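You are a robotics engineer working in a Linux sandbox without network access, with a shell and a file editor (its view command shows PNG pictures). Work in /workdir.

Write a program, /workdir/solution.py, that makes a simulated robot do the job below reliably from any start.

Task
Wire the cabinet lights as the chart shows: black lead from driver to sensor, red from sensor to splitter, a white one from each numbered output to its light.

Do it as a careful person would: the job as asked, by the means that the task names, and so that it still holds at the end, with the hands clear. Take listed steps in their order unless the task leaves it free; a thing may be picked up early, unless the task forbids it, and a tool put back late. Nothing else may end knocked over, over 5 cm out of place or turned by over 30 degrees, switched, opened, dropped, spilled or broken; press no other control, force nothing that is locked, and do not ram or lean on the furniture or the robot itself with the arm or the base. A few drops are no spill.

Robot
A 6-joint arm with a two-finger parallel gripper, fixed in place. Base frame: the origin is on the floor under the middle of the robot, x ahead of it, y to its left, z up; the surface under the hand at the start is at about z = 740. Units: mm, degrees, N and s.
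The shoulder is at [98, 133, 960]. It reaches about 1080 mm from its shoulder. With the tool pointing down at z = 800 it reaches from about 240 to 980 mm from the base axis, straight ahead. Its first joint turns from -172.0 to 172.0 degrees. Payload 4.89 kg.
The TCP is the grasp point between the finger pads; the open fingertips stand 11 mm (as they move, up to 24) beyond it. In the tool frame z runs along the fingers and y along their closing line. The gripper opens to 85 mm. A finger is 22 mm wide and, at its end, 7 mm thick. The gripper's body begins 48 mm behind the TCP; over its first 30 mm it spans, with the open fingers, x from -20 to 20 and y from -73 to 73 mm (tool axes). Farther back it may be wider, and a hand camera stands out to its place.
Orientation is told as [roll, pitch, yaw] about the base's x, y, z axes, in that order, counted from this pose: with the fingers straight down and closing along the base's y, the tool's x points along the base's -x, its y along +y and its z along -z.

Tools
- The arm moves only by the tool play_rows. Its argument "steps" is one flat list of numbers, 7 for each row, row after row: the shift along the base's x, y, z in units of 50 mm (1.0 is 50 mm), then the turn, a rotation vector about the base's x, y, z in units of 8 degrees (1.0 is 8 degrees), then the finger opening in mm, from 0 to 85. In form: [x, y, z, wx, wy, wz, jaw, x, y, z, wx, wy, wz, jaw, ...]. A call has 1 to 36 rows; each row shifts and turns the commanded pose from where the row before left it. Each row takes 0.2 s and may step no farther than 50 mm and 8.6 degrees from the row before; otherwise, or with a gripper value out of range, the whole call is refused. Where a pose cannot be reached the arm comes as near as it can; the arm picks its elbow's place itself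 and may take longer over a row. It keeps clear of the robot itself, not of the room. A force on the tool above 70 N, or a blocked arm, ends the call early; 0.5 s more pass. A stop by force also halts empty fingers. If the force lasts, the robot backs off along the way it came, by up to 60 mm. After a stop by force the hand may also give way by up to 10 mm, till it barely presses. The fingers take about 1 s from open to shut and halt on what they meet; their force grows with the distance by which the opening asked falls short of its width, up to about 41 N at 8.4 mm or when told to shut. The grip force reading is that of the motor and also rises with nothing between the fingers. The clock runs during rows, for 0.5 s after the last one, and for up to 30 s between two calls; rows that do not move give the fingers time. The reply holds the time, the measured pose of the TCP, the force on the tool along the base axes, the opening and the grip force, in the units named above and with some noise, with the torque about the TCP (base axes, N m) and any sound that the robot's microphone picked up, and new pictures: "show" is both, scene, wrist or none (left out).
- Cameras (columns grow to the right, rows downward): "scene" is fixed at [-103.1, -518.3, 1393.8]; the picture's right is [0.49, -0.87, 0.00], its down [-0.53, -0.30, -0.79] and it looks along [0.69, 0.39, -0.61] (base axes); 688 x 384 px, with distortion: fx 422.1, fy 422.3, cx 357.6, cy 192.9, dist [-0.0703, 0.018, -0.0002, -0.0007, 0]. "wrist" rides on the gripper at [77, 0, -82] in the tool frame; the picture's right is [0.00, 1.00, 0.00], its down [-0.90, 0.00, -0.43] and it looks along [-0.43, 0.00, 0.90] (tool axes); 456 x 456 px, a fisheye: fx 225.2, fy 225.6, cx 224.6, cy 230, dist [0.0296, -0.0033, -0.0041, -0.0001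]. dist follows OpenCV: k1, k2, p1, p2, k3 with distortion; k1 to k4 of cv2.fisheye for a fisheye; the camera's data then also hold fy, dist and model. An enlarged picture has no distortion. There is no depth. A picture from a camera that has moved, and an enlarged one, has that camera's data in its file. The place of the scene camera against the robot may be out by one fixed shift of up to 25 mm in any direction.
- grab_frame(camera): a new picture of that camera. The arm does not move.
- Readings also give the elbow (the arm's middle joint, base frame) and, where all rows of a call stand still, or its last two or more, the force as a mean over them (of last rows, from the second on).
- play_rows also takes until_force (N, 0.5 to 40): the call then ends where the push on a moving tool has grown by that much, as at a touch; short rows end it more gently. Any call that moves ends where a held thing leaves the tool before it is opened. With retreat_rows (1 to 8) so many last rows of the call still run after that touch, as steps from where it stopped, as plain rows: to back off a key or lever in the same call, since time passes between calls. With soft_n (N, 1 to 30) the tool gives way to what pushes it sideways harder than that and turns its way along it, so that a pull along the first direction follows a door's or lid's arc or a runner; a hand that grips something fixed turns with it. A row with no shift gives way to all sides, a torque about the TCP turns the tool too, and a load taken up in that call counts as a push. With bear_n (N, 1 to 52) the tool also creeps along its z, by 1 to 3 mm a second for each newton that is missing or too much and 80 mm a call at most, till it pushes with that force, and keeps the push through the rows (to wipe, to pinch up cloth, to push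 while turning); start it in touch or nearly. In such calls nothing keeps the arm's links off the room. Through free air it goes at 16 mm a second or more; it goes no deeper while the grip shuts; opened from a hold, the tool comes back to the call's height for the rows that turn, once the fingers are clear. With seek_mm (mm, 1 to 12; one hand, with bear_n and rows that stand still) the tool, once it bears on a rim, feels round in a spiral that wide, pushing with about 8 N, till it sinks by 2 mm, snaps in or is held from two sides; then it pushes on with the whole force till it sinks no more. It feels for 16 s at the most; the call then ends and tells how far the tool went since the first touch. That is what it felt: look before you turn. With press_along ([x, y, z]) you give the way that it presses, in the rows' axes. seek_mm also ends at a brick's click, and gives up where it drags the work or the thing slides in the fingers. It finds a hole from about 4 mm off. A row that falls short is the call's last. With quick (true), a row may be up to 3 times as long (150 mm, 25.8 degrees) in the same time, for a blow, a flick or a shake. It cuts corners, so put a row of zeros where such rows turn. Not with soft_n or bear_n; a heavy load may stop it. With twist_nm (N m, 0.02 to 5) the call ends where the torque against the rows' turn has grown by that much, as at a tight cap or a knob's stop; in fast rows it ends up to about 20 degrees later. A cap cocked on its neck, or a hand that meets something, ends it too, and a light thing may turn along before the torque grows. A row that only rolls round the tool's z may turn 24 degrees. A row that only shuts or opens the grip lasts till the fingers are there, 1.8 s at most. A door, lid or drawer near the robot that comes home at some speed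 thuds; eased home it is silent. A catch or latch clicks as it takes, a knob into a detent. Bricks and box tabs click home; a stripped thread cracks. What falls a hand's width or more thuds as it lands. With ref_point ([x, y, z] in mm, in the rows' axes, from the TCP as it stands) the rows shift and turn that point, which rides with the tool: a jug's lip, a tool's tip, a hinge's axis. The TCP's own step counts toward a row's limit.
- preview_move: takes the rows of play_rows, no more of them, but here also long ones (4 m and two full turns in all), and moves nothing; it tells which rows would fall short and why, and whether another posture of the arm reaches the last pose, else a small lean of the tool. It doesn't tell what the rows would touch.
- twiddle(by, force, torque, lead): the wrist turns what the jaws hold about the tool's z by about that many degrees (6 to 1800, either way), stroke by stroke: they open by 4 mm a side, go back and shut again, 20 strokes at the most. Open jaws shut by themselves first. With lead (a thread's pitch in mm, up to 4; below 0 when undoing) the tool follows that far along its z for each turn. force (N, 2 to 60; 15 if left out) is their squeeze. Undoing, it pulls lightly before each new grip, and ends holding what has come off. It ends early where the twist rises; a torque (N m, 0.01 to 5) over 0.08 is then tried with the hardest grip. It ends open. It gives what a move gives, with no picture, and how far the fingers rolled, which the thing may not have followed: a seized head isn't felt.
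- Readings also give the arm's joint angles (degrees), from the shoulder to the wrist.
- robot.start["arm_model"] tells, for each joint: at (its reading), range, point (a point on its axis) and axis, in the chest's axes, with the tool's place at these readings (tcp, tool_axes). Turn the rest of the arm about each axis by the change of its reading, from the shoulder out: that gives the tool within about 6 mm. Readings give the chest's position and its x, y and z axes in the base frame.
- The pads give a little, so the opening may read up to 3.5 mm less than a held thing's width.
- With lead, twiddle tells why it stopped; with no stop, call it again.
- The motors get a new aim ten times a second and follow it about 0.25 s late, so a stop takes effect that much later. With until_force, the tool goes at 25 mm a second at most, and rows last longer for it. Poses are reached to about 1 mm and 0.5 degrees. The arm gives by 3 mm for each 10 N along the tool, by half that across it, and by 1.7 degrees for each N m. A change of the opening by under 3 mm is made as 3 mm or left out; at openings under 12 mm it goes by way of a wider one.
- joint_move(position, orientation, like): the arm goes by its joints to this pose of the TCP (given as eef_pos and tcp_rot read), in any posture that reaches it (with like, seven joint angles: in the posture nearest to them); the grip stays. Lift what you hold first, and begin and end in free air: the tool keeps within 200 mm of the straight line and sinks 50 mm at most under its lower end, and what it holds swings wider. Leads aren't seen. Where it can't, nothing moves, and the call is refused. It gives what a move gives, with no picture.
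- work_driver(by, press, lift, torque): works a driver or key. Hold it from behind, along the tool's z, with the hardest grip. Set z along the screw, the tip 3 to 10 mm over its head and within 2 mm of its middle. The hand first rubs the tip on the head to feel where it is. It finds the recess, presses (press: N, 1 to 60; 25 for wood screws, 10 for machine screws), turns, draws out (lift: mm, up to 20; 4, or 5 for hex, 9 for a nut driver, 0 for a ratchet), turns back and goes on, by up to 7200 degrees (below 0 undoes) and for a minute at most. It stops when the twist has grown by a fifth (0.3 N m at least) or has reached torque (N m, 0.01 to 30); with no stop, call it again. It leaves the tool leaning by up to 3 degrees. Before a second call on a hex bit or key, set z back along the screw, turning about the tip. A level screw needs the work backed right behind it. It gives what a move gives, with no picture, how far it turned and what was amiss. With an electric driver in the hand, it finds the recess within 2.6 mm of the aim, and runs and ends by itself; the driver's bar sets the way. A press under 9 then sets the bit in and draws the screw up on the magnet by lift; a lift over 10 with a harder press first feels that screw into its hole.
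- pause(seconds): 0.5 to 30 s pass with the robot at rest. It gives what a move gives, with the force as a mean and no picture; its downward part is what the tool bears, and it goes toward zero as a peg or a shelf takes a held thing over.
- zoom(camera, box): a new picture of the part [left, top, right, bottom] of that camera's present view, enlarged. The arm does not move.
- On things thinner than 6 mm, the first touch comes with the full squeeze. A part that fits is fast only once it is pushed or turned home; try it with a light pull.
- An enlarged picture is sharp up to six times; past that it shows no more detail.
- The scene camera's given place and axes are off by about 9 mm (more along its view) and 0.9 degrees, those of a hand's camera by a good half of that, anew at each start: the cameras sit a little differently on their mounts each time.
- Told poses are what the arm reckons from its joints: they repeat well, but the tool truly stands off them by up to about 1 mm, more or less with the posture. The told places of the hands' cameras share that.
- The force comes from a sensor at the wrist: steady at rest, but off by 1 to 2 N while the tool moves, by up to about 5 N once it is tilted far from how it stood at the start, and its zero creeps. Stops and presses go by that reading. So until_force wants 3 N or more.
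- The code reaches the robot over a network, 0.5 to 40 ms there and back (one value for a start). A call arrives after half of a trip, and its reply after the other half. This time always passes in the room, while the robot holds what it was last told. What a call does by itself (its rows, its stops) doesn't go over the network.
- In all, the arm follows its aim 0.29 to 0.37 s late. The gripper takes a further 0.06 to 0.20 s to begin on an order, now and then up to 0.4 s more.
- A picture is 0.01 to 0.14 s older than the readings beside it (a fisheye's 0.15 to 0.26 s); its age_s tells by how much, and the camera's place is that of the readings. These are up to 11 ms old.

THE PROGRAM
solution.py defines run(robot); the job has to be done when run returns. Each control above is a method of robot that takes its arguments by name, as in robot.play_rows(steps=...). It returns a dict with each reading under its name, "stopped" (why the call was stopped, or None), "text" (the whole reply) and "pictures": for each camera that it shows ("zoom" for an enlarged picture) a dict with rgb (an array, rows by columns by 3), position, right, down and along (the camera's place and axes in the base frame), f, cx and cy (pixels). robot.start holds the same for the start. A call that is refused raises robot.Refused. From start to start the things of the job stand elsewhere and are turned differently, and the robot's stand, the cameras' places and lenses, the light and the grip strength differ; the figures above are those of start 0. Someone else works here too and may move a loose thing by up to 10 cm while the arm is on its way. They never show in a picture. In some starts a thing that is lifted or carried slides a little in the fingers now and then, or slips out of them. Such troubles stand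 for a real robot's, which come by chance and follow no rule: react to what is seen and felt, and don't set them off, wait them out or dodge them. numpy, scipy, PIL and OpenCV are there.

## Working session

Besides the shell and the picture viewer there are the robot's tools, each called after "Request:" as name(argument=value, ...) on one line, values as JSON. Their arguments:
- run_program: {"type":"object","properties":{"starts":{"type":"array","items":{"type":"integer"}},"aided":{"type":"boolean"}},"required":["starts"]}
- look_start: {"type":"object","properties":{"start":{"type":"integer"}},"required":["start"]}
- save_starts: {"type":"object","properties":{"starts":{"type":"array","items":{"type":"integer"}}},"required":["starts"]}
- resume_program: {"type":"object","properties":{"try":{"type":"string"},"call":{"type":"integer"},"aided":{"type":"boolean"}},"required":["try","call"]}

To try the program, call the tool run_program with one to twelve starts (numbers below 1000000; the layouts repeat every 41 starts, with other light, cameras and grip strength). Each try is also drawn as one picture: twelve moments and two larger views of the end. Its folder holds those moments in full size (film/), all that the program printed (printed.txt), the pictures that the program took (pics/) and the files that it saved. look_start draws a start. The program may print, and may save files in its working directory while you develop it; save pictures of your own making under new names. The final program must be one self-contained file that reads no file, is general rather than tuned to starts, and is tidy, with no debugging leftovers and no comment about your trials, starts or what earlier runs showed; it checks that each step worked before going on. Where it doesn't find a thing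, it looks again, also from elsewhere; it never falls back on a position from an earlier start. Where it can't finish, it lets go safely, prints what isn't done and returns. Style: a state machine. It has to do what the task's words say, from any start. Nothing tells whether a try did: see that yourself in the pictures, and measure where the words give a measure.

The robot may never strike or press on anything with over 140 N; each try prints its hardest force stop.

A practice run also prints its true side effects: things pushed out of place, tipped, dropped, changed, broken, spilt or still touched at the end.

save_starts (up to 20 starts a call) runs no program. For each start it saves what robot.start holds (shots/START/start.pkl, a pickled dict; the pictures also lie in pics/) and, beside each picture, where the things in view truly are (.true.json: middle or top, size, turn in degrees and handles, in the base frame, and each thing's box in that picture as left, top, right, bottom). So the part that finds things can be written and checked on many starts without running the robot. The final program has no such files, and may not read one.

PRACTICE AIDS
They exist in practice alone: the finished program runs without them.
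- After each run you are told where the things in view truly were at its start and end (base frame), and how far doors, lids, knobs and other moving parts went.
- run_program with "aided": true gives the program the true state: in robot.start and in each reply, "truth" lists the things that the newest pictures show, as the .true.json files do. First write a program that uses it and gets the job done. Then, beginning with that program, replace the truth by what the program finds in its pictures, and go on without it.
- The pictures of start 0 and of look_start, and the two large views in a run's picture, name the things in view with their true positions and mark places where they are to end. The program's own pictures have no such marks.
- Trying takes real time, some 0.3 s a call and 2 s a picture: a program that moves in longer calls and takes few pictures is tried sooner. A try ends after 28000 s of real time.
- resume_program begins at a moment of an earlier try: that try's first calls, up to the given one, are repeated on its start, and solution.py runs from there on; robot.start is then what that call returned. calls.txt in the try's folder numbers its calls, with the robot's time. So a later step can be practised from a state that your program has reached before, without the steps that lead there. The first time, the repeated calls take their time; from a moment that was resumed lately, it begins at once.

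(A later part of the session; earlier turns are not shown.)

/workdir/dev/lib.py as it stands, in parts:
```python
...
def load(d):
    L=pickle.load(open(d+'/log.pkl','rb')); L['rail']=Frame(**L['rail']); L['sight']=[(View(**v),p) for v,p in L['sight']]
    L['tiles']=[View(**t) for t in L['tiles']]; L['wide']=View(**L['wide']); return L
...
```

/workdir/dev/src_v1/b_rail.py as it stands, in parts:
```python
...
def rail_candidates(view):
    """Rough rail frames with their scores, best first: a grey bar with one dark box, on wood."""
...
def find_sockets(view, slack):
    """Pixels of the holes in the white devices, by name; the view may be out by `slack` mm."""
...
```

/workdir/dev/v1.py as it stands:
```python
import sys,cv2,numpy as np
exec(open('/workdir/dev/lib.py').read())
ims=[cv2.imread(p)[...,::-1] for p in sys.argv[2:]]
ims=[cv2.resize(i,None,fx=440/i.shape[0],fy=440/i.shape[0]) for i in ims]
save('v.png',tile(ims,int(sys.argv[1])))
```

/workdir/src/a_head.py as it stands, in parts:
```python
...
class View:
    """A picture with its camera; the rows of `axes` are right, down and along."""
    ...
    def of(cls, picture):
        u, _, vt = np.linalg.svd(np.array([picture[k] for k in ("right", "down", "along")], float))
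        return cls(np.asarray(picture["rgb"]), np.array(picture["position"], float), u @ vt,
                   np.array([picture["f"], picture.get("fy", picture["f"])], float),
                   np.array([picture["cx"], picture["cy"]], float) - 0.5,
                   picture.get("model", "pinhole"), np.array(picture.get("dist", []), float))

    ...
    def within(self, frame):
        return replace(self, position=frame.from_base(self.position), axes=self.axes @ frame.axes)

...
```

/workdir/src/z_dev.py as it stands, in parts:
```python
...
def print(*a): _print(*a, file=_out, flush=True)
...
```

```bash
cd /workdir; cat src/g_job.py src/z_dev.py build.sh; cat dev/lib.py dev/t2.py dev/brief.sh dev/v3.py
```

```text
# ---------------------------------------------------------------- the job

class State(Enum):
    FIND_RAIL = auto()
    CALIBRATE = auto()
    SURVEY = auto()
    CHOOSE = auto()
    APPROACH = auto()
    TAKE = auto()
    SHIFT = auto()
    CARRY = auto()
    PUSH_HOME = auto()
    LET_GO = auto()
    FINISH = auto()
    DONE = auto()


class Job:
    """The state machine; each state is a method that returns the next state."""

    def __init__(self, robot):
        self.hand = Hand(robot)
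        self.guesses = rail_candidates(View.of(robot.start["pictures"]["scene"]))
        self.searches = self.rounds = 0
        self.seated = {}            # socket: name of the plug in it
        self.bonds = {}             # how sure it is that two named plugs share a cable
        self.close_looks = []       # (plug as surveyed, plug as seen from close by or None)
        self.attempts = []          # tool positions of the holds tried since a plug last went in
        self.tried = Counter()      # other set-backs since then
        self.bench = self.hold = self.socket = self.way = self.grip = self.outcome = None

    def run(self):
        state = State.FIND_RAIL
        while state is not State.DONE:
            state = getattr(self, state.name.lower())()

    def find_rail(self):
        """Look at the most likely place of the rail from above."""
        hand = self.hand
        hand.move(hand.aim * [1, 1, 0] + max(hand.aim[2], 340.0) * UP)
        self.searches += 1
        if not self.guesses or self.searches > 8:
            print("The rail was not found.")
            return State.FINISH
        hand.rail, hand.mount = self.guesses.pop(0)[1], np.zeros(6)
        hand.look_from(SURVEY_EYES[0])
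        score, hand.rail = rail_candidates(hand.wide())[0]
        return State.CALIBRATE if score > 1.2 else State.FIND_RAIL

    def calibrate(self):
        """Sight the sockets from several sides, for the rail's place and the camera's seat."""
        hand, sightings = self.hand, []
        for eye, heading, spans in SIGHTING_STATIONS:
            hand.look_from(np.array(eye, float), heading)
            for left, right in spans:
                slack = 15.0 if sightings else 30.0
                view = hand.zoom([[x, 0, z] for x in (left - slack, right + slack) for z in (20, 55)])
                pixels = find_sockets(hand.corrected(view), slack)
                if len(pixels) >= (1 if sightings else 4):
                    sightings.append((view, pixels))
                    hand.rail, hand.mount, misses = fit_rail(sightings, hand.rail)
            if not sightings:
                return State.FIND_RAIL
        return State.SURVEY if np.sum(misses < 1.0) >= 18 else State.FIND_RAIL

    def survey(self):
        """Look over the whole table and work out which plugs belong together."""
        hand = self.hand
        self.rounds += 1
        if self.rounds > MOST_ROUNDS:
            return State.FINISH
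        hand.jaw = 60.0
        eye = SURVEY_EYES[self.tried["look"] % len(SURVEY_EYES)]
        if not hand.look_from(eye, pitch=13.0) and np.linalg.norm(hand.camera().position - eye) > 60.0:
            self.rise()
            return State.SURVEY
        views = [hand.corrected(hand.zoom(level_grid([x, x + 290.0], [TABLE_EDGE, 0.0], 0.0)))
                 for x in (-250.0, 40.0, 330.0, 620.0)]
        top = top_view(views, (-250.0, TABLE_EDGE - 6), (910.0, 6.0), 0.5)
        self.bench = Bench(hand, [plug for colour in COLOURS for plug in self.read_leads(top, colour)], self.attempts)
        return State.CHOOSE

    def lying_plugs(self, top, colour, seated):
        """What may be lying plugs of this colour, put right by the looks from close by."""
        shadows = [top.locate(top.project(plug.at(-6.0)), PLUG_Z) for plug in seated]
        lying = [plug for plug in find_plugs(top, colour)
                 if plug.at(SLEEVE)[1] < 5.0 and all(np.linalg.norm(plug.position - s) > 15.0 for s in shadows)]
        for plug, (surveyed, seen) in itertools.product(lying, self.close_looks):
            if surveyed.colour == colour and np.linalg.norm(plug.position - surveyed.position) < 10.0:
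                plug.reverse = None
                if seen:
                    plug.position, plug.heading = seen.position, seen.heading
                else:
                    plug.score *= 0.5
        return sorted(lying, key=lambda plug: -plug.score)

    def read_leads(self, top, colour):
        """The plugs of one colour, seated or lying, each with its mate and cable."""
        links = [link for c, *link in CHART if c == colour]
        seated = {s: Plug.seated(colour, s, self.seated[s]) for link in links for s in link if s in self.seated}
        for socket, plug in list(seated.items()):
            if top.sample(plug.at(-np.arange(14.0, 24.0))[None])[0][..., :3].sum(axis=-1).mean() < 0.4:
                del seated[socket], self.seated[socket]
        lying = self.lying_plugs(top, colour, seated.values())[:2 * len(links) - len(seated) + 2]
        recognise(lying, [plug for plug in (self.bench.plugs if self.bench else ())
                          if plug.colour == colour and plug.name not in self.seated.values()])
        costs, wired = cable_costs(top, colour), []
        for first, second in ([seated.pop(s) for s in link] for link in links if set(link) <= set(seated)):
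            ways = follow_cable(top, costs, first, [second])
            first.mate, second.mate = second, first
            first.cable = ways.get(second, ways[None])[1]
            second.cable = first.cable[::-1]
            wired += [first, second]
        return wired + pair_up(top, costs, list(seated.values()) + lying, len(links) - len(wired) // 2, self.bonds)

    def open_jobs(self):
        """The (plug, socket) pairs that may be done next; the plug is None where it is not in sight.

        The white leads go into the lights first; those under the black and red loops get the far
        lights, which draws them out. The outputs follow from the far one back.
        """
        lying = [plug for plug in self.bench.plugs if not plug.socket]

        def free_ends(colour, side):
            return [p for p in lying if p.colour == colour and not p.mate.socket
                    and side * (p.position[0] - p.mate.position[0]) >= 0]

        def other_end(partner, socket):
            return [(next((p for p in lying if p.mate.socket == partner), None), socket)]

        for colour, left, right in CHART[:2]:
            if left in self.seated or right in self.seated:
                if not {left, right} <= set(self.seated):
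                    return other_end(left, right) if left in self.seated else other_end(right, left)
            else:
                return [((free_ends(colour, -1) + [None])[0], left)]
        whites = [link for _, *link in reversed(CHART[2:]) if not set(link) <= set(self.seated)]
        lights = [light for output, light in whites if not {output, light} & set(self.seated)]
        if lights:
            ends = sorted(free_ends("white", 1), key=lambda plug: -plug.position[0])
            under = [plug for plug in ends if self.bench.buried(plug).max() > 0.0]
            ends = under + [plug for plug in ends if plug not in under and (not under or len(self.attempts) > 3)]
            return list(zip(ends or [None], lights))
        for output, light in whites:
            return other_end(light, output) if light in self.seated else other_end(output, light)
        return []

    def choose(self):
        """Decide on the next move: a plug into its socket, or first a lead into the clear."""
        bench, jobs, options = self.bench, self.open_jobs(), []
        if not jobs:
            return State.FINISH
        for rank, (plug, socket) in enumerate(jobs):
            if not plug or plug.mate.socket and (plug.margin < 10.0 and len(self.attempts) < 6
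                                                 or bench.buried(plug).max() > 10.0 + 8.0 * len(self.attempts)):
                continue
            hold = bench.plug_hold(plug, seating=True)
            if hold and hold.cost < 3.6 and bench.seat_angles(hold, socket) is not None:
                cost, way, line = 0.0, None, None
                if plug.mate.socket:
                    way = bench.swing_for(plug, socket)
                else:
                    cost, point, line = bench.tow_for(hold, socket)
                    way = [point]
                options.append((hold.cost + cost + 1.5 * rank, hold, socket, way, (plug, line)))
        if options:
            _, self.hold, self.socket, self.way, self.outcome = min(options, key=lambda option: option[0])
            return State.APPROACH
        targets = [plug for plug, _ in jobs if plug]
        unsure = not targets or not targets[0].score or targets[0].margin < 10.0
        moves = [] if unsure and self.tried["look"] < 2 else filter(None, map(bench.shift_for, targets))
        move = min(moves, key=lambda move: move[0], default=None)
        if move is None:
            self.tried["look"] += 1
            return State.SURVEY if self.tried["look"] < 8 else State.FINISH
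        _, self.hold, self.way, self.outcome = move
        self.socket = None
        return State.APPROACH

    def approach(self):
        """Hover over the hold and see from close by where it is now."""
        hand, hold = self.hand, self.hold
        position, angles = hold.pose()
        self.attempts.append(position)
        hover = position - 80.0 * tool_axes(angles)[:, 2]
        hand.settle(hover, angles, jaw=hold.jaw)
        if np.linalg.norm(hand.position - hover) > 15.0:
            return State.SURVEY
        low, high = hold.point[:2] - 42.0, hold.point[:2] + 42.0
        view = hand.corrected(hand.zoom(level_grid([low[0], high[0]], [low[1], high[1]], 0.0)))
        top = top_view([view], low, high, 0.5)
        if hold.on_cable:
            across = hold.point + np.arange(-5.0, 5.1, 0.5)[:, None] * unit(hold.heading + 90)
            cover = top.sample(across[None])[0][0, :, COLOURS.index(hold.plug.colour)]
            if cover.sum() < 3.0:
                return State.SURVEY
            hold.point = cover @ across / cover.sum()
            return State.TAKE
        seen = next((plug for plug in find_plugs(top, hold.plug.colour)
                     if plug.score > 0.6 and np.linalg.norm(plug.position - hold.point) < 12.0), None)
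        if seen and seen.reverse and seen.reverse.score > seen.score - 0.05:
            seen = min(seen, seen.reverse, key=lambda plug: abs(wrap(plug.heading - hold.heading)))
        if not seen or abs(wrap(seen.heading - hold.heading)) > 25.0:
            self.close_looks.append((hold.plug, seen))
            return State.SURVEY
        hold.point, hold.heading = seen.position, seen.heading
        return State.TAKE

    def take(self):
        """Lower the fingers by feel, close them and check by the width what they hold."""
        hand, hold = self.hand, self.hold
        position, angles = hold.pose()
        down = tool_axes(angles)[:, 2]
        self.grip = None
        hand.settle(position - 45.0 * down, angles, step=20.0)
        hand.move(position + 4.0 * hold.on_cable * down, angles, step=4.0, until_force=4.0)
        if (position - hand.position) @ down > 3.0:
            return State.LET_GO
        hand.move(jaw=0.0, rest=1)
        if not self.holding():
            return State.LET_GO
        self.grip = (hand.position - hold.point) @ hand.axes
        self.close_looks.clear()
        hold.plug.play = hold.plug.mate.play = 40.0
        return State.CARRY if self.socket else State.SHIFT

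    def holding(self):
        low, high = (0.8, 5.5) if self.hold.on_cable else (11.5, 16.5)
        return low < self.hand.width < high

    def draw(self, point, angles=None):
        """Carry the held part of a lead to this point, unless it tugs; tell whether it got there."""
        hand = self.hand
        angles = hand.angles if angles is None else angles
        return hand.move(point + tool_axes(angles) @ self.grip, angles, step=15.0,
                         until_force=min(8.0 + 4.0 * self.tried["tug"], 24.0)) and self.holding()

    def held_point(self):
        return self.hand.position - self.hand.axes @ self.grip

    def expect_outcome(self):
        """Tell the next look where the plugs of the moved lead should be found."""
        plug, line = self.outcome
        if line is not None:
            plug.position, plug.mate.position = (line[i] * [1, 1, 0] + PLUG_Z * UP for i in (2, -3))

    def shift(self):
        """Move the held part of a lead across the table."""
        lifted = self.hold.point + (10.0 if self.hold.on_cable else 22.0) * UP
        if self.draw(lifted + [0, -4, 0]) and self.draw(lifted + self.way):
            self.expect_outcome()
        return State.LET_GO

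    def carry(self):
        """Bring the plug, turned the right way, to just in front of its socket."""
        hand, hold = self.hand, self.hold
        angles = self.bench.seat_angles(hold, self.socket)
        if angles is not None and self.draw(hold.point - 25.0 * hand.axes[:, 2] + [0, -3, 0]):
            self.draw(self.way[0], hand.angles * [1, 0, 1])
            for point in self.way[1:]:
                self.draw(point, angles)
            mouth = np.array([SOCKET_X[self.socket], -BODY, SOCKET_Z])
            if self.holding() and self.draw(mouth + [0, -50, 20], angles) and self.draw(mouth + [0, -24, 2]):
                self.expect_outcome()
                return State.PUSH_HOME
        self.tried["tug"] += self.holding()
        return State.LET_GO

    def push_home(self):
        """Feel for the socket with the pin, then push harder step by step until the plug snaps home."""
        hand = self.hand
        home = [SOCKET_X[self.socket], -BODY, SOCKET_Z] + tool_axes(hand.angles) @ self.grip
        down = tool_axes(hand.angles * [1, 1, 0])[:, 2]
        hand.settle()
        hand.settle(home + [0, -15, 0], step=8.0)
        free, felt = hand.force, {}
        for offset in (0.0, -4.0, 4.0, -8.0, 8.0):
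            hand.move(home + offset * down + [0, -15, 0], step=8.0)
            hand.move(home + offset * down + [0, -4, 0], step=4.0, rest=2)
            felt[offset] = (free - hand.force)[1]
            if felt[offset] < 9.0:
                break
            hand.move(home + offset * down + [0, -15, 0], step=8.0)
        else:
            offset = min(felt, key=lambda offset: felt[offset] + 0.5 * abs(offset))
            hand.move(home + offset * down + [0, -15, 0], step=8.0)
        for beyond in np.arange(2.0, 24.0, 3.0):
            if "snap" in hand.heard or (free - hand.force)[1] > 50.0 or not self.holding():
                break
            hand.move(home + offset * down + [0, beyond, 0], step=4.0, rest=2)
        if "snap" not in hand.heard:
            hand.move(home + offset * down + [0, -65, 0], step=8.0)
            return State.LET_GO
        hand.move(hand.position - [0, 0.5, 0], step=4.0)
        self.seated[self.socket] = self.hold.plug.name
        self.attempts.clear()
        self.tried.clear()
        self.grip = None
        return State.LET_GO

    def let_go(self):
        """Lay down what is still in the air, open the fingers a little and draw them straight out."""
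        hand, hold = self.hand, self.hold
        if self.grip is not None and self.holding():
            spot = self.held_point()
            spot[1:] = np.clip(spot[1], TABLE_EDGE + 25.0, -25.0), hold.point[2] + 1.0
            angles = np.array([hand.angles[0], *hold.tilt[1:]])
            hand.move(spot + tool_axes(angles) @ self.grip, angles, step=4.0, until_force=4.0)
            if not hold.on_cable:
                hold.plug.position, hold.plug.play = spot, 8.0
        hand.move(jaw=max(hold.jaw - 2.0, hand.width + 7.0), rest=1)
        if self.socket in self.seated:
            hand.move(hand.aim - 30.0 * hand.axes[:, 2], step=15.0)
            hand.move(hand.aim * [1, 1, 0] + 140.0 * UP)
        else:
            hand.move(hand.aim - 30.0 * hand.axes[:, 2], step=15.0, until_force=5.0)
            self.rise()
        return State.SURVEY

    def rise(self):
        """Draw the open hand up by feel; where a lead hangs on a finger, give it slack and try again."""
        hand = self.hand
        for heading in (90, 180, 0, 270, 90, 0):
            if hand.move(hand.aim * [1, 1, 0] + max(hand.aim[2], 170.0) * UP, step=20.0, until_force=6.0):
                return
            hand.move(hand.aim + 25.0 * unit(heading) - 10.0 * UP, step=5.0, until_force=6.0)

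    def finish(self):
        """Leave the hand high above the table and tell what is not done."""
        hand = self.hand
        hand.move(hand.aim * [1, 1, 0] + max(hand.aim[2], 250.0) * UP, jaw=60.0)
        for colour, first, second in CHART:
            if not {first, second} <= set(self.seated):
                print(f"Not done: the {colour} lead from {first} to {second}.")
        return State.DONE


def run(robot):
    Job(robot).run()


# ---- development hooks
import pickle, time, traceback
LOG = []; KEEP = []
_out = open('dev.txt', 'w'); _print = print
def print(*a): _print(*a, file=_out, flush=True)
def _d(v): return dict(v.__dict__)
_top_view = top_view
def top_view(views, low, high, cell):
    t = _top_view(views, low, high, cell); JOB.last = (views, t); return t
def _picture(job, n):
    views, top = job.last
    g = level_grid(np.arange(-250, 910, 0.8), np.arange(40, -300, -0.8), 0.0)
    best = np.full(g.shape[:2], -1e9); out = np.zeros(g.shape, np.uint8)
    for t in views:
        im, m = t.sample(g); k = m > best; out[k] = im[k]; best[k] = m[k]
    px = lambda P: ((top.locate(top.project(P), 0.0)[..., :2] - [-250, 40]) / [0.8, -0.8]).round().astype(np.int32)
    cols = [(0, 200, 255), (0, 255, 0), (255, 0, 255), (0, 0, 255), (255, 255, 0), (0, 128, 128)]
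    for k, p in enumerate(job.bench.firsts):
        cv2.polylines(out, [px(job.bench.lines[p][0])], False, cols[k % 6], 1)
    cv2.putText(out, str(n), (5, 25), 0, 0.8, (255, 0, 0), 2)
    cv2.imwrite('top%02d.jpg' % n, out[..., ::-1])
def run(robot):
    global JOB
    job = JOB = Job(robot); hand = job.hand; state = State.FIND_RAIL; t0 = time.time()
    calls = [0]
    for name in ('play_rows', 'zoom', 'grab_frame', 'pause'):
        def counted(f=getattr(robot, name), name=name, **k):
            calls[0] += 1; r = f(**k)
            if name == 'play_rows' and (r['stopped'] or r.get('heard') or state is State.PUSH_HOME or 'out of reach' in r['text']):
                print('      #%d' % calls[0], hand.rail.from_base(r['eef_pos']).round(1), (np.array(r.get('mean force', r['wrist_force'])) @ hand.rail.axes).round(1), r['width'], r.get('heard', ''), str(r['stopped'] or '').replace('the force on the tool changed by as much as','touch')[:90], r.get('out of reach, approached as far as the arm can', ''))
            return r
        setattr(hand, 'robot', hand.robot if hand.robot is not robot else type('R', (), {})())
        setattr(hand.robot, name, counted)
    try:
        while state is not State.DONE:
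            nxt = getattr(job, state.name.lower())()
            info = ''
            if state is State.CALIBRATE: info = str((hand.rail, hand.mount.round(2)))
            if state is State.SURVEY and nxt is State.CHOOSE:
                _picture(job, job.rounds)
                LOG.append(dict(kind='survey', n=job.rounds, views=[_d(v) for v in job.last[0]], seated=list(job.seated), rail=_d(hand.rail), plugs=[(p.colour, p.socket, p.position, p.heading, p.score, id(p.name), id(p.mate.name), p.margin) for p in job.bench.plugs])); KEEP.append(job.bench.plugs)
                info = 'R%d ' % job.rounds + ' '.join('%s%s/%.0f' % (p.colour[0], '*' if p.socket and p.mate.socket else '%.2f' % min(p.score, p.mate.score), min(p.margin, 999)) for p in job.bench.firsts)
            if state is State.CHOOSE and nxt is State.APPROACH:
                h = job.hold; info = '%s | %s %s %s h%.0f c%.1f j%.0f g%.1f a%.0f %s' % (job.socket or 'SHIFT', 'cable' if h.on_cable else 'plug', h.plug.colour[0], h.point[:2].round(), h.heading, h.cost, h.jaw, h.gap, h.along, h.tilt if any(h.tilt) else '') + ' way %s' % ' '.join(str(w) for w in np.round(job.way).astype(int).tolist()) + (' exp %s' % job.outcome[1][[2, -3], :2].round().astype(int).tolist() if job.outcome[1] is not None else '')
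            if state is State.APPROACH:
                LOG.append(dict(kind='near', n=job.rounds, views=[_d(v) for v in job.last[0]], hold=('cable' if job.hold.on_cable else 'plug', job.hold.plug.colour, job.hold.point, job.hold.heading)))
                info = '%s h%.0f' % (job.hold.point[:2].round(1), job.hold.heading)
            if state is State.TAKE: info = 'w%.1f z%.1f' % (hand.width, hand.position[2])
            if state is State.CARRY and nxt is State.PUSH_HOME and INHAND:
                v = hand.corrected(hand.zoom(hand.position + np.array([[x, y, z] for x in (-30, 32) for y in (-20, 20) for z in (12, 26)]) @ hand.axes.T))
                LOG.append(dict(kind='hand', n=job.rounds, views=[_d(v)], pose=(hand.position, hand.axes), colour=job.hold.plug.colour, along=job.hold.along))
            if info or nxt in (State.SURVEY, State.LET_GO, State.FINISH) and state is not State.LET_GO:
                print('#%d %.0fs %s>%s %s' % (calls[0], hand.reading['clock'], state.name, nxt.name, info))
            state = nxt
    except Exception:
        traceback.print_exc(); print(traceback.format_exc())
    pickle.dump(LOG, open('log.pkl', 'wb'))
    print('END seated', len(job.seated), 'rounds', job.rounds)
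    _print('END seated', len(job.seated), 'rounds', job.rounds, 'real %.0f' % (time.time() - t0))
INHAND = False
#!/bin/sh
cd /workdir; cat src/[a-g]_*.py > solution.py; [ "$1" = dev ] && cat src/z_dev.py >> solution.py; python -m py_compile solution.py
import sys,pickle,glob,json,time
for f in sorted(glob.glob('/workdir/src/[a-g]_*.py')): exec(compile(open(f).read(),f,'exec'))
def load(d):
    L=pickle.load(open(d+'/log.pkl','rb')); L['rail']=Frame(**L['rail']); L['sight']=[(View(**v),p) for v,p in L['sight']]
    L['tiles']=[View(**t) for t in L['tiles']]; L['wide']=View(**L['wide']); return L
def tile(ims,n):
    h=max(i.shape[0] for i in ims); w=max(i.shape[1] for i in ims)
    G=np.zeros((h*((len(ims)+n-1)//n),w*n,3),np.uint8)
    for k,i in enumerate(ims): G[k//n*h:k//n*h+i.shape[0],k%n*w:k%n*w+i.shape[1]]=i if i.ndim==3 else i[...,None]
    return G
def save(name,im): cv2.imwrite('/workdir/dev/'+name,im[...,::-1] if im.ndim==3 else im)
def surveys(d): return {e['n']:e for e in pickle.load(open('/workdir/runs/%s/log.pkl'%d,'rb')) if e['kind']=='survey'}
def top_of(e): return top_view([View(**v) for v in e['views']],(-250.0,TABLE_EDGE-6),(910.0,6.0),0.5)
class _R: pass
def job_at(d,n):
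    import geo
    e=surveys(d)[n]; r=_R(); r.start=geo.start(int(d.split('start')[1])%41); j=Job(r); j.hand.rail=Frame(**e['rail']); j.seated={s:object() for s in e['seated']}
    top=top_of(e); j.bench=Bench(j.hand,[p for c in COLOURS for p in j.read_leads(top,c)],[]); return j,top
exec(open('/workdir/dev/lib.py').read())
ims=[]
for a in sys.argv[1:]:
  d,ns=a.split(':')
  for n in map(int,ns.split(',')):
    t0=time.time(); j,top=job_at(d,n); t1=time.time(); st=j.choose(); t2=time.time()
    views=[View(**v) for v in surveys(d)[n]['views']]
    g=level_grid(np.arange(-170,850,1.15),np.arange(30,-290,-1.15),0.0); best=np.full(g.shape[:2],-1e9); out=np.zeros(g.shape,np.uint8)
    for t in views:
        im,m=t.sample(g); k=m>best; out[k]=im[k]; best[k]=m[k]
    px=lambda P:((np.asarray(P)[...,:2]-[-170,30])/[1.15,-1.15]).round().astype(np.int32)
    cols=[(0,200,255),(0,255,0),(255,0,255),(0,0,255),(255,255,0),(0,128,128)]
    for k,p in enumerate(j.bench.firsts): cv2.polylines(out,[px(j.bench.lines[p][0])],False,cols[k%6],1)
    s='%s R%d %s'%(d[4:],n,st.name)
    if st is State.APPROACH:
        h=j.hold; s+=' %s c%.1f g%.1f %s'%(j.socket,h.cost,h.gap,h.tilt if any(h.tilt) else '')
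        way=np.vstack([h.point,j.way,[SOCKET_X[j.socket],-50,0]]) if j.socket else np.array([h.point,h.point+j.way])
        cv2.polylines(out,[px(way)],False,(255,0,0),2); cv2.circle(out,tuple(px(h.point).tolist()),6,(255,0,0),2)
        if j.socket: s+=' z%d'%j.way[0][2]
        if j.outcome[1] is not None: cv2.polylines(out,[px(j.outcome[1])],False,(0,0,0),1); cv2.circle(out,tuple(px(j.outcome[1][-3]).tolist()),5,(0,0,0),1)
    cv2.putText(out,s,(5,270),0,0.55,(255,255,255),2); ims.append(out)
    print(s,'| %.1f %.1f'%(t1-t0,t2-t1),' '.join('%s%.2f/%.0f'%(p.colour[0],min(p.score,p.mate.score),min(p.margin,999)) for p in j.bench.firsts if not(p.socket and p.mate.socket)))
save('v.png',tile(ims,2))
#!/bin/sh
# brief.sh run [from] [to]
cut -c1-170 /workdir/runs/$1/dev.txt | awk -v a=${2:-0} -v b=${3:-999} '/SURVEY>CHOOSE R/{r=substr($4,2)+0} r>=a && r<=b' | grep -v "APPROACH>TAKE\|SHIFT>LET_GO\|PUSH_HOME>LET_GO\|CALIBRATE" | grep -v "^      #.*14\.[0-9]   $" | sed 's/; the commanded.*//; s/(the readings.*//; s/SURVEY>CHOOSE //; s/CHOOSE>APPROACH //; s/(0.0, 0.0, 0.0)//; s/(0, 0, 0)//; s/stopped in row//' | awk '{ if ($3 ~ /^R[0-9]+$/) printf "\n%s", $0; else { if ($2 ~ /s$/) {$1="";$2=""}; gsub(/ +/," "); printf " ;%s", $0} } END{print ""}'
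import sys
exec(open('/workdir/dev/lib.py').read())
ims=[]
for a in sys.argv[1:]:
    d,ns=a.split(':')
    for n in ns.split(','):
        im=cv2.imread('/workdir/runs/%s/top%02d.jpg'%(d,int(n)))[:400,100:1350,::-1].copy(); cv2.putText(im,d.split('_')[1]+' R'+n,(5,60),0,0.8,(255,0,0),2)
        ims.append(cv2.resize(im,None,fx=0.72,fy=0.72,interpolation=cv2.INTER_AREA))
save('v.png',tile(ims,2))
```

```bash
cd /workdir; ls runs/017_start5 runs/017_start5/pics; cat runs/017_start5/calls.txt | cut -c1-200; ls shots/5 shots/5/pics; for s in 1 2 3 4 8 9 11 13 15 16 17; do echo == $s; cut -c1-250 runs/017_start$s/dev.txt | head -8; done
```

```text
runs/017_start5:
calls.txt
dev.txt
film
film.png
log.pkl
pics
printed.txt
solution.py

runs/017_start5/pics:
000_scene.json
000_scene.png
000_wrist.json
000_wrist.png
004_wrist.json
004_wrist.png
006_zoom.json
006_zoom.png
007_zoom.json
007_zoom.png
008_zoom.json
008_zoom.png
012_wrist.json
012_wrist.png
015_zoom.json
015_zoom.png
016_zoom.json
016_zoom.png
017_zoom.json
017_zoom.png
021_wrist.json
021_wrist.png
024_zoom.json
024_zoom.png
025_zoom.json
025_zoom.png
026_zoom.json
026_zoom.png
1 2.7 s play_rows
2 6.1 s play_rows
3 6.1 s grab_frame
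4 9.9 s play_rows
5 9.9 s zoom
6 10.1 s zoom
7 10.3 s zoom
8 12.1 s play_rows
9 15.7 s play_rows
10 15.8 s grab_frame
11 21.5 s play_rows
12 21.5 s zoom
13 21.7 s zoom
14 21.9 s zoom
15 23.7 s play_rows
16 27.1 s play_rows
17 27.2 s grab_frame
18 32.5 s play_rows
19 32.5 s zoom
20 32.7 s zoom
21 32.9 s zoom
22 34.7 s play_rows
23 36.0 s play_rows
shots/5:
pics
start.pkl

shots/5/pics:
000_scene.json
000_scene.png
000_scene.true.json
000_wrist.json
000_wrist.png
000_wrist.true.json
== 1
#17 22s CALIBRATE>SURVEY (Frame(x=np.float64(525.4247163759152), y=np.float64(774.5495313665446), heading=np.float64(-89.98238412147995), z=740.0), array([-4.37, -5.12, 11.28,  0.03, -0.52, -0.11]))
#22 25s SURVEY>CHOOSE R1 b0.79/120 r0.94/127 w0.84/122 w0.93/126 w0.94/127 w0.85/123
#22 25s CHOOSE>APPROACH driver out | plug b [ 14. -18.] h169 c2.9 j20 g0.5 a-8 (0, -25, 0) way [0, -80, 60] exp [[0, -50], [206, -37]]
END seated 0 rounds 1
== 2
#17 23s CALIBRATE>SURVEY (Frame(x=np.float64(675.3543987332781), y=np.float64(-674.3117082199059), heading=np.float64(-179.9819948057095), z=740.0), array([-4.16, -2.94, -1.66,  0.76,  0.38, -0.33]))
#22 26s SURVEY>CHOOSE R1 b0.79/119 r0.94/127 w0.89/111 w0.90/111 w0.71/100 w0.74/101
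#22 26s CHOOSE>APPROACH driver out | plug b [-82. -33.] h176 c1.3 j26 g1.0 a-2 (0, -18, 0) way [-40, -80, 60] exp [[0, -50], [109, -41]]
END seated 0 rounds 1
== 3
#17 22s CALIBRATE>SURVEY (Frame(x=np.float64(883.8694486243538), y=np.float64(-141.07918415860107), heading=np.float64(-134.95673031653686), z=740.0), array([ 3.02, -3.17,  4.43,  0.15,  0.74,  0.47]))
#22 25s SURVEY>CHOOSE R1 b0.80/19 r0.95/128 w0.60/110 w0.89/124 w0.79/120 w0.89/124
#22 25s CHOOSE>APPROACH driver out | plug b [-77. -56.] h171 c0.4 j26 g2.0 a-2  way [-40, -80, 60] exp [[0, -50], [130, -81]]
END seated 0 rounds 1
== 4
#17 23s CALIBRATE>SURVEY (Frame(x=np.float64(624.5551876986973), y=np.float64(-723.9642620063285), heading=np.float64(-180.0033232742214), z=740.0), array([ 0.1 , -1.46, -0.55, -0.17,  0.13, -0.17]))
#22 26s SURVEY>CHOOSE R1 b0.77/119 r0.95/127 w0.85/123 w0.91/126 w0.75/117 w0.89/124
#22 26s CHOOSE>APPROACH driver out | plug b [-71. -32.] h178 c1.3 j26 g1.0 a-2 (0, -18, 0) way [0, -80, 60] exp [[0, -50], [147, -37]]
END seated 0 rounds 1
== 8
#17 23s CALIBRATE>SURVEY (Frame(x=np.float64(675.032771323885), y=np.float64(-574.9314330603158), heading=np.float64(-180.00139090240094), z=740.0), array([-3.19, -1.14,  1.34, -0.52, -0.02, -0.21]))
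#22 26s SURVEY>CHOOSE R1 b0.82/121 r0.95/127 w0.74/117 w0.88/124 w0.91/126 w0.86/123
#22 26s CHOOSE>APPROACH driver out | plug b [  40. -132.] h-160 c0.9 j26 g5.5 a-2  way [0, -80, 130] exp [[0, -50], [141, -87]]
END seated 0 rounds 1
== 9
#17 22s CALIBRATE>SURVEY (Frame(x=np.float64(775.6294848936597), y=np.float64(-624.8577661860479), heading=np.float64(-180.00527895638078), z=740.0), array([ 2.75, -1.74, -3.24, -0.12, -0.53,  0.17]))
#22 25s SURVEY>CHOOSE R1 b0.78/20 r0.93/126 w0.81/102 w0.81/121 w0.93/126 w0.92/102
#22 25s CHOOSE>APPROACH driver out | plug b [-62. -16.] h165 c2.7 j20 g0.5 a-2 (0, -25, -12) way [-40, -80, 60] exp [[0, -50], [128, -62]]
END seated 0 rounds 1
== 11
#17 23s CALIBRATE>SURVEY (Frame(x=np.float64(774.36002354321), y=np.float64(-675.0272166451323), heading=np.float64(-180.02938558360194), z=740.0), array([-4.55, -8.87, 11.38,  0.4 ,  0.34, -0.36]))
#22 26s SURVEY>CHOOSE R1 b0.86/123 r0.94/127 w0.91/126 w0.80/120 w0.92/126 w0.93/126
#22 26s CHOOSE>APPROACH driver out | plug b [  8. -43.] h176 c1.3 j26 g1.5 a-2 (0, -10, -12) way [0, -80, 60] exp [[0, -50], [209, -51]]
END seated 0 rounds 1
== 13
#17 22s CALIBRATE>SURVEY (Frame(x=np.float64(775.1664437168682), y=np.float64(-575.182648922187), heading=np.float64(-180.0011217096104), z=740.0), array([ 2.42,  0.76, -2.1 ,  0.17, -0.15,  0.53]))
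#22 25s SURVEY>CHOOSE R1 b0.78/119 r0.94/127 w0.77/118 w0.82/121 w0.94/127 w0.91/125
#22 25s CHOOSE>APPROACH driver out | plug b [ -8. -57.] h-179 c0.4 j26 g2.0 a-2  way [0, -80, 60] exp [[0, -50], [203, -48]]
END seated 0 rounds 1
== 15
#17 23s CALIBRATE>SURVEY (Frame(x=np.float64(625.3596593868665), y=np.float64(-623.7898907368482), heading=np.float64(-179.9929499269705), z=740.0), array([-7.06,  0.94, -9.95,  0.25,  0.18,  0.41]))
#22 26s SURVEY>CHOOSE R1 b0.80/120 r0.93/127 w0.89/125 w0.94/127 w0.91/125 w0.75/117
#22 26s CHOOSE>APPROACH driver out | plug b [ 36. -62.] h-178 c0.4 j26 g2.0 a-2  way [0, -80, 200] exp [[0, -50], [116, -55]]
END seated 0 rounds 1
== 16
#17 24s CALIBRATE>SURVEY (Frame(x=np.float64(725.3078979587399), y=np.float64(-574.4278598099074), heading=np.float64(-180.00577216180176), z=740.0), array([ 3.32,  2.64,  6.78, -0.43, -0.42,  0.26]))
#22 27s SURVEY>CHOOSE R1 b0.83/121 r0.92/126 w0.88/124 w0.90/125 w0.94/127 w0.80/120
#22 27s CHOOSE>APPROACH driver out | plug b [-86. -65.] h-180 c0.4 j26 g2.0 a-2  way [-40, -80, 60] exp [[0, -50], [113, -61]]
END seated 0 rounds 1
== 17
#17 22s CALIBRATE>SURVEY (Frame(x=np.float64(953.7652059683921), y=np.float64(-212.08607631384248), heading=np.float64(-135.03046861291577), z=740.0), array([-0.98,  0.48, -1.07,  0.38,  0.09, -0.12]))
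#22 25s SURVEY>CHOOSE R1 b0.68/114 r0.95/127 w0.87/123 w0.72/116 w0.92/126 w0.87/124
#22 25s CHOOSE>APPROACH SHIFT | plug b [196. -30.] h-5 c1.2 j26 g1.0 a0 (0, 18, 0) way 138 -116 0 exp [[114, -28], [333, -146]]
END seated 0 rounds 1
```

```bash
cd /workdir; python dev/v1.py 3 runs/017_start5/pics/000_scene.png runs/017_start5/pics/004_wrist.png runs/017_start5/pics/006_zoom.png runs/017_start5/pics/007_zoom.png runs/017_start5/pics/008_zoom.png runs/017_start5/pics/012_wrist.png; cat shots/5/pics/000_scene.true.json | head -c 1500
```

```text
{"time_s": 0.0, "things": [{"name": "black lead", "centre": [544.0, -626.0, 743.0], "corners": [[647.0, -604.0, 747.0], [647.0, -604.0, 747.0], [440.0, -648.0, 747.0], [440.0, -648.0, 747.0]], "top_z": 747.0, "box": [329, 144, 367, 178]}, {"name": "black plug", "centre": [668.0, -600.0, 747.0], "size": [14.0, 14.0, 46.0], "yaw": -153.0, "tilt": 90, "foot_top_z": [740.0, 754.0], "box": [322, 137, 330, 145]}, {"name": "black plug", "centre": [420.0, -652.0, 747.0], "size": [14.0, 14.0, 46.0], "yaw": -155.0, "tilt": 90, "foot_top_z": [740.0, 754.0], "box": [366, 177, 377, 187]}, {"name": "red lead", "centre": [172.0, -597.0, 743.0], "corners": [[288.0, -591.0, 747.0], [288.0, -591.0, 747.0], [56.0, -604.0, 747.0], [56.0, -604.0, 747.0]], "top_z": 747.0, "box": [369, 218, 420, 289]}, {"name": "red plug", "centre": [309.0, -589.0, 747.0], "size": [14.0, 14.0, 46.0], "yaw": -162.0, "tilt": 90, "foot_top_z": [740.0, 754.0], "box": [362, 208, 372, 219]}, {"name": "red plug", "centre": [36.0, -606.0, 747.0], "size": [14.0, 14.0, 46.0], "yaw": -154.0, "tilt": 90, "foot_top_z": [740.0, 754.0], "box": [418, 287, 432, 307]}, {"name": "white lead", "centre": [432.0, -556.0, 743.0], "corners": [[675.0, -541.0, 747.0], [675.0, -541.0, 747.0], [190.0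, -573.0, 748.0], [190.0, -573.0, 748.0]], "top_z": 748.0, "box": [307, 144, 380, 247]}, {"name": "white plug", "centre": [696.0, -539.0, 747.0], "size": [14.0, 14.0, 46.0], "yaw": -162.0, "tilt": 90, "foot_top_z": [740.0, 754.0], "box": [302, 137
```

View /workdir/dev/v.png

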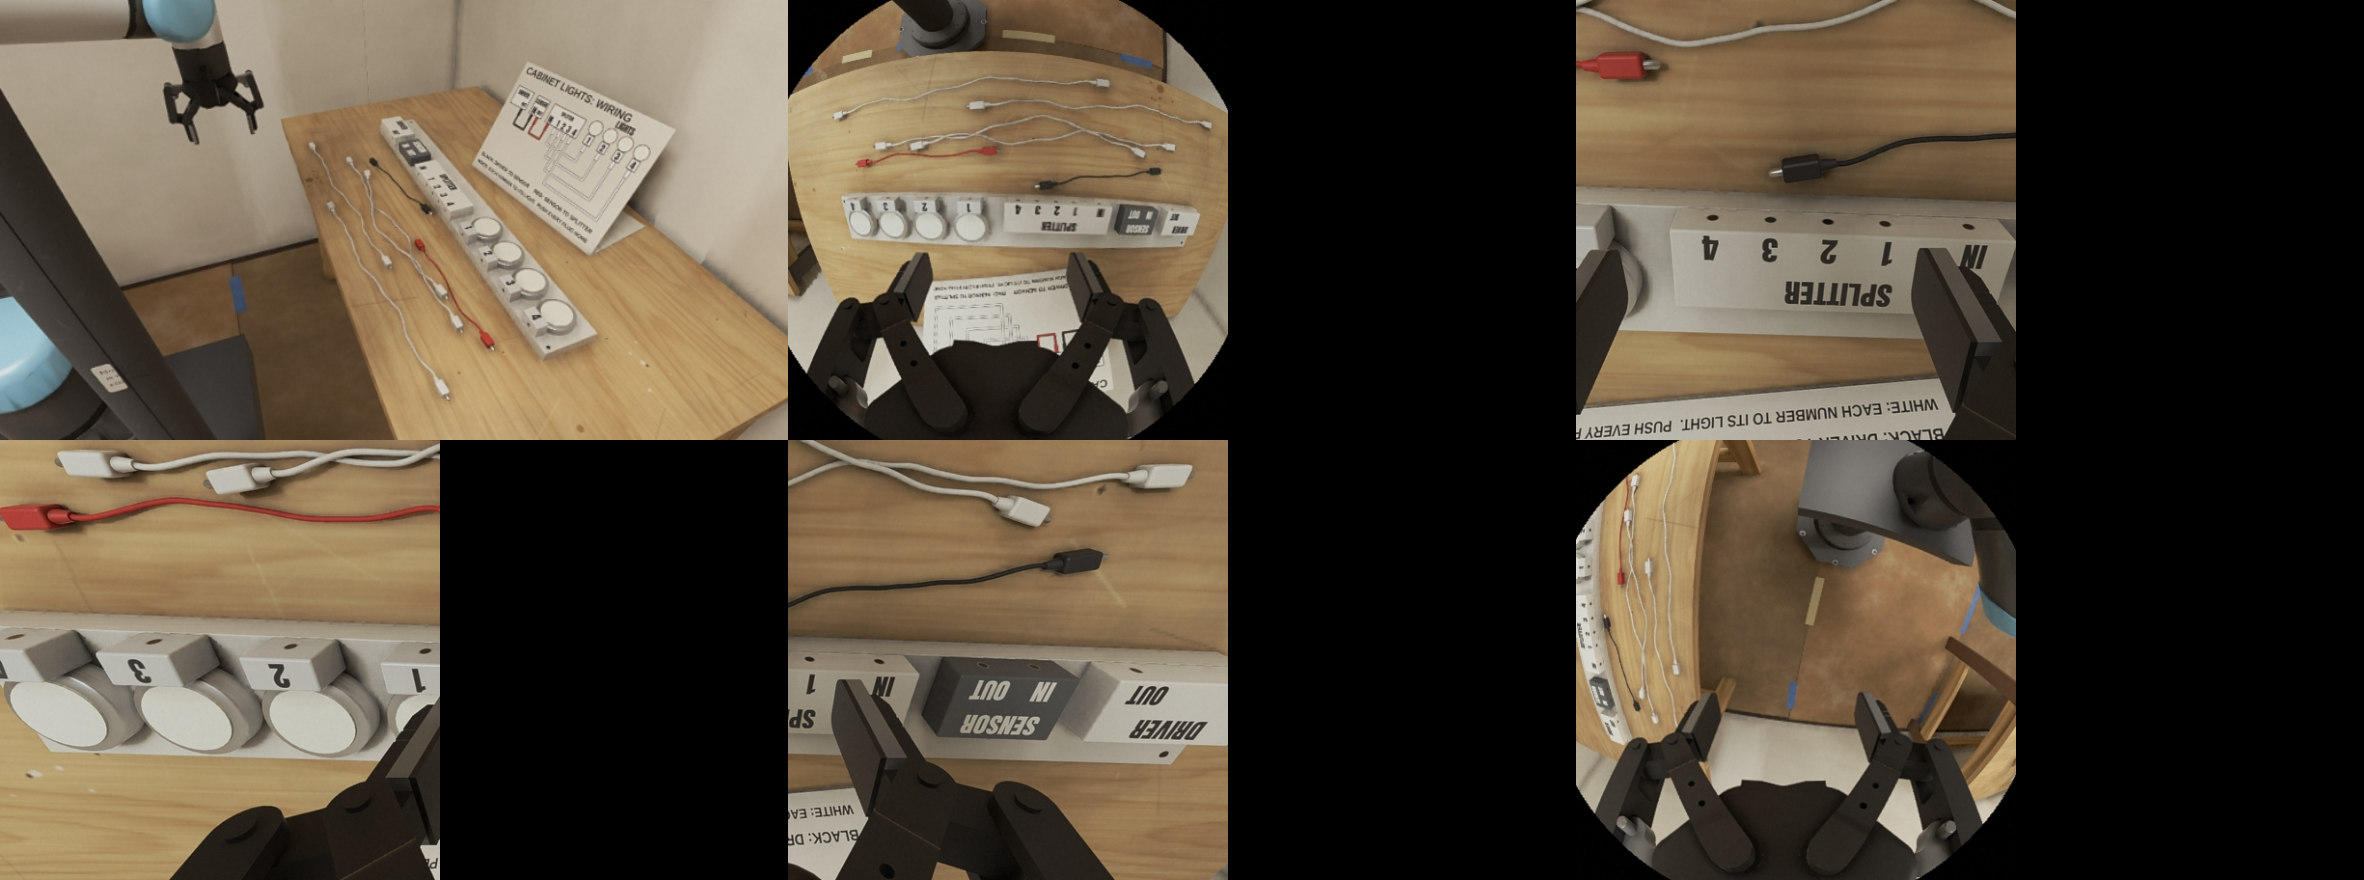

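```bash
cd /workdir/dev; cat geo.py | head -40; cat > c5.py <<'E'
exec(open('/workdir/dev/lib.py').read())
from PIL import Image
def pic(p):
    j=json.load(open(p+'.json')); j['rgb']=np.array(Image.open(p+'.png').convert('RGB')); return j
d='/workdir/runs/017_start5/pics/'
print(open(d+'006_zoom.json').read())
for w,z in (('004','006'),('012','015'),('021','024')):
    c=rail_candidates(View.of(pic(d+w+'_wrist'))); print(c[0])
    v=View.of(pic(d+z+'_zoom')).within(c[0][1])
    for s in (30,40): print(s,find_sockets(v,s))
E
python c5.py; python - <<'E'
import json
for t in json.load(open('/workdir/shots/5/pics/000_scene.true.json'))['things']:
    if 'lead' not in t['name'] and 'plug' not in t['name']: print(t)
E
```

```text
import numpy as np, cv2, pickle, json
def cam_R(c): return np.array([c['right'],c['down'],c['along']],float)
def project(c,P):
    P=np.asarray(P,float); q=(P-np.asarray(c['position']))@cam_R(c).T
    x,y,z=q[...,0],q[...,1],q[...,2]
    m=c.get('model'); d=c.get('dist'); fy=c.get('fy',c['f'])
    if m=='fisheye':
        r=np.hypot(x,y); t=np.arctan2(r,z); t2=t*t
        td=t*(1+t2*(d[0]+t2*(d[1]+t2*(d[2]+t2*d[3])))); s=td/np.maximum(r,1e-9)
        u,v=x*s,y*s
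    else:
        u,v=x/z,y/z
        if d is not None and m=='radial':
            r2=u*u+v*v; k=1+r2*(d[0]+r2*(d[1]+r2*d[4]))
            u,v=u*k+2*d[2]*u*v+d[3]*(r2+2*u*u), v*k+d[2]*(r2+2*v*v)+2*d[3]*u*v
    return np.stack([c['cx']+c['f']*u,c['cy']+fy*v],-1)
def ray(c,uv):
    uv=np.asarray(uv,float); m=c.get('model'); d=c.get('dist'); fy=c.get('fy',c['f'])
    u=(uv[...,0]-c['cx'])/c['f']; v=(uv[...,1]-c['cy'])/fy
    if m=='fisheye':
        td=np.hypot(u,v); t=td.copy()
        for _ in range(10):
            t2=t*t; t=td/(1+t2*(d[0]+t2*(d[1]+t2*(d[2]+t2*d[3]))))
        s=np.sin(t)/np.maximum(td,1e-9); q=np.stack([u*s,v*s,np.cos(t)],-1)
    else:
        x,y=u.copy(),v.copy()
        if d is not None and m=='radial':
            for _ in range(10):
                r2=x*x+y*y; k=1+r2*(d[0]+r2*(d[1]+r2*d[4]))
                x,y=(u-2*d[2]*x*y-d[3]*(r2+2*x*x))/k,(v-d[2]*(r2+2*y*y)-2*d[3]*x*y)/k
        q=np.stack([x,y,np.ones_like(x)],-1); q/=np.linalg.norm(q,axis=-1,keepdims=True)
    return q@cam_R(c)
def onz(c,uv,z):
    r=ray(c,uv); p=np.asarray(c['position']); return p+r*((z-p[2])/r[...,2])[...,None]
def ortho(c,org,ex,ey,w,h,s,z):
    g=np.stack(np.meshgrid(np.arange(w),np.arange(h)),-1)*s
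    P=np.zeros((h,w,3)); P[...,:2]=np.asarray(org)+g[...,:1]*np.asarray(ex)+g[...,1:]*np.asarray(ey); P[...,2]=z
    uv=project(c,P).astype(np.float32)
    return cv2.remap(c['rgb'],uv[...,0],uv[...,1],cv2.INTER_CUBIC)
def start(i): return pickle.load(open(f'/workdir/shots/{i}/start.pkl','rb'))
{"position": [395.5, -536.2, 999.5], "right": [0.9988, 0.049, 0.0023], "down": [0.0431, -0.899, 0.4359], "along": [0.0235, -0.4353, -0.9], "f": 456.5, "cx": 212.3, "cy": 191.0, "age_s": 0.203}
(1.74941086769104, Frame(x=np.float64(691.6954309061945), y=np.float64(-654.0417960430924), heading=np.float64(-177.5), z=740.0))
30 {'output 1': array([260.71227408, 229.36959623]), 'output 2': array([201.21899056, 227.28253954]), 'output 3': array([141.28570673, 225.15885685])}
40 {'output 1': array([260.71227408, 229.36959623]), 'output 2': array([201.21899056, 227.28253954]), 'output 3': array([141.28570673, 225.15885685])}
(1.493360996246338, Frame(x=np.float64(692.0), y=np.float64(-636.0), heading=np.float64(-180.0), z=740.0))
30 {}
40 {'splitter in': array([315.76836039, 268.3440086 ]), 'output 1': array([202.2268804 , 268.72387627]), 'output 2': array([143.6100964 , 268.72291599])}
(1.376115322113037, Frame(x=np.float64(732.0), y=np.float64(-628.0), heading=np.float64(-180.0), z=740.0))
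30 {}
40 {}
```

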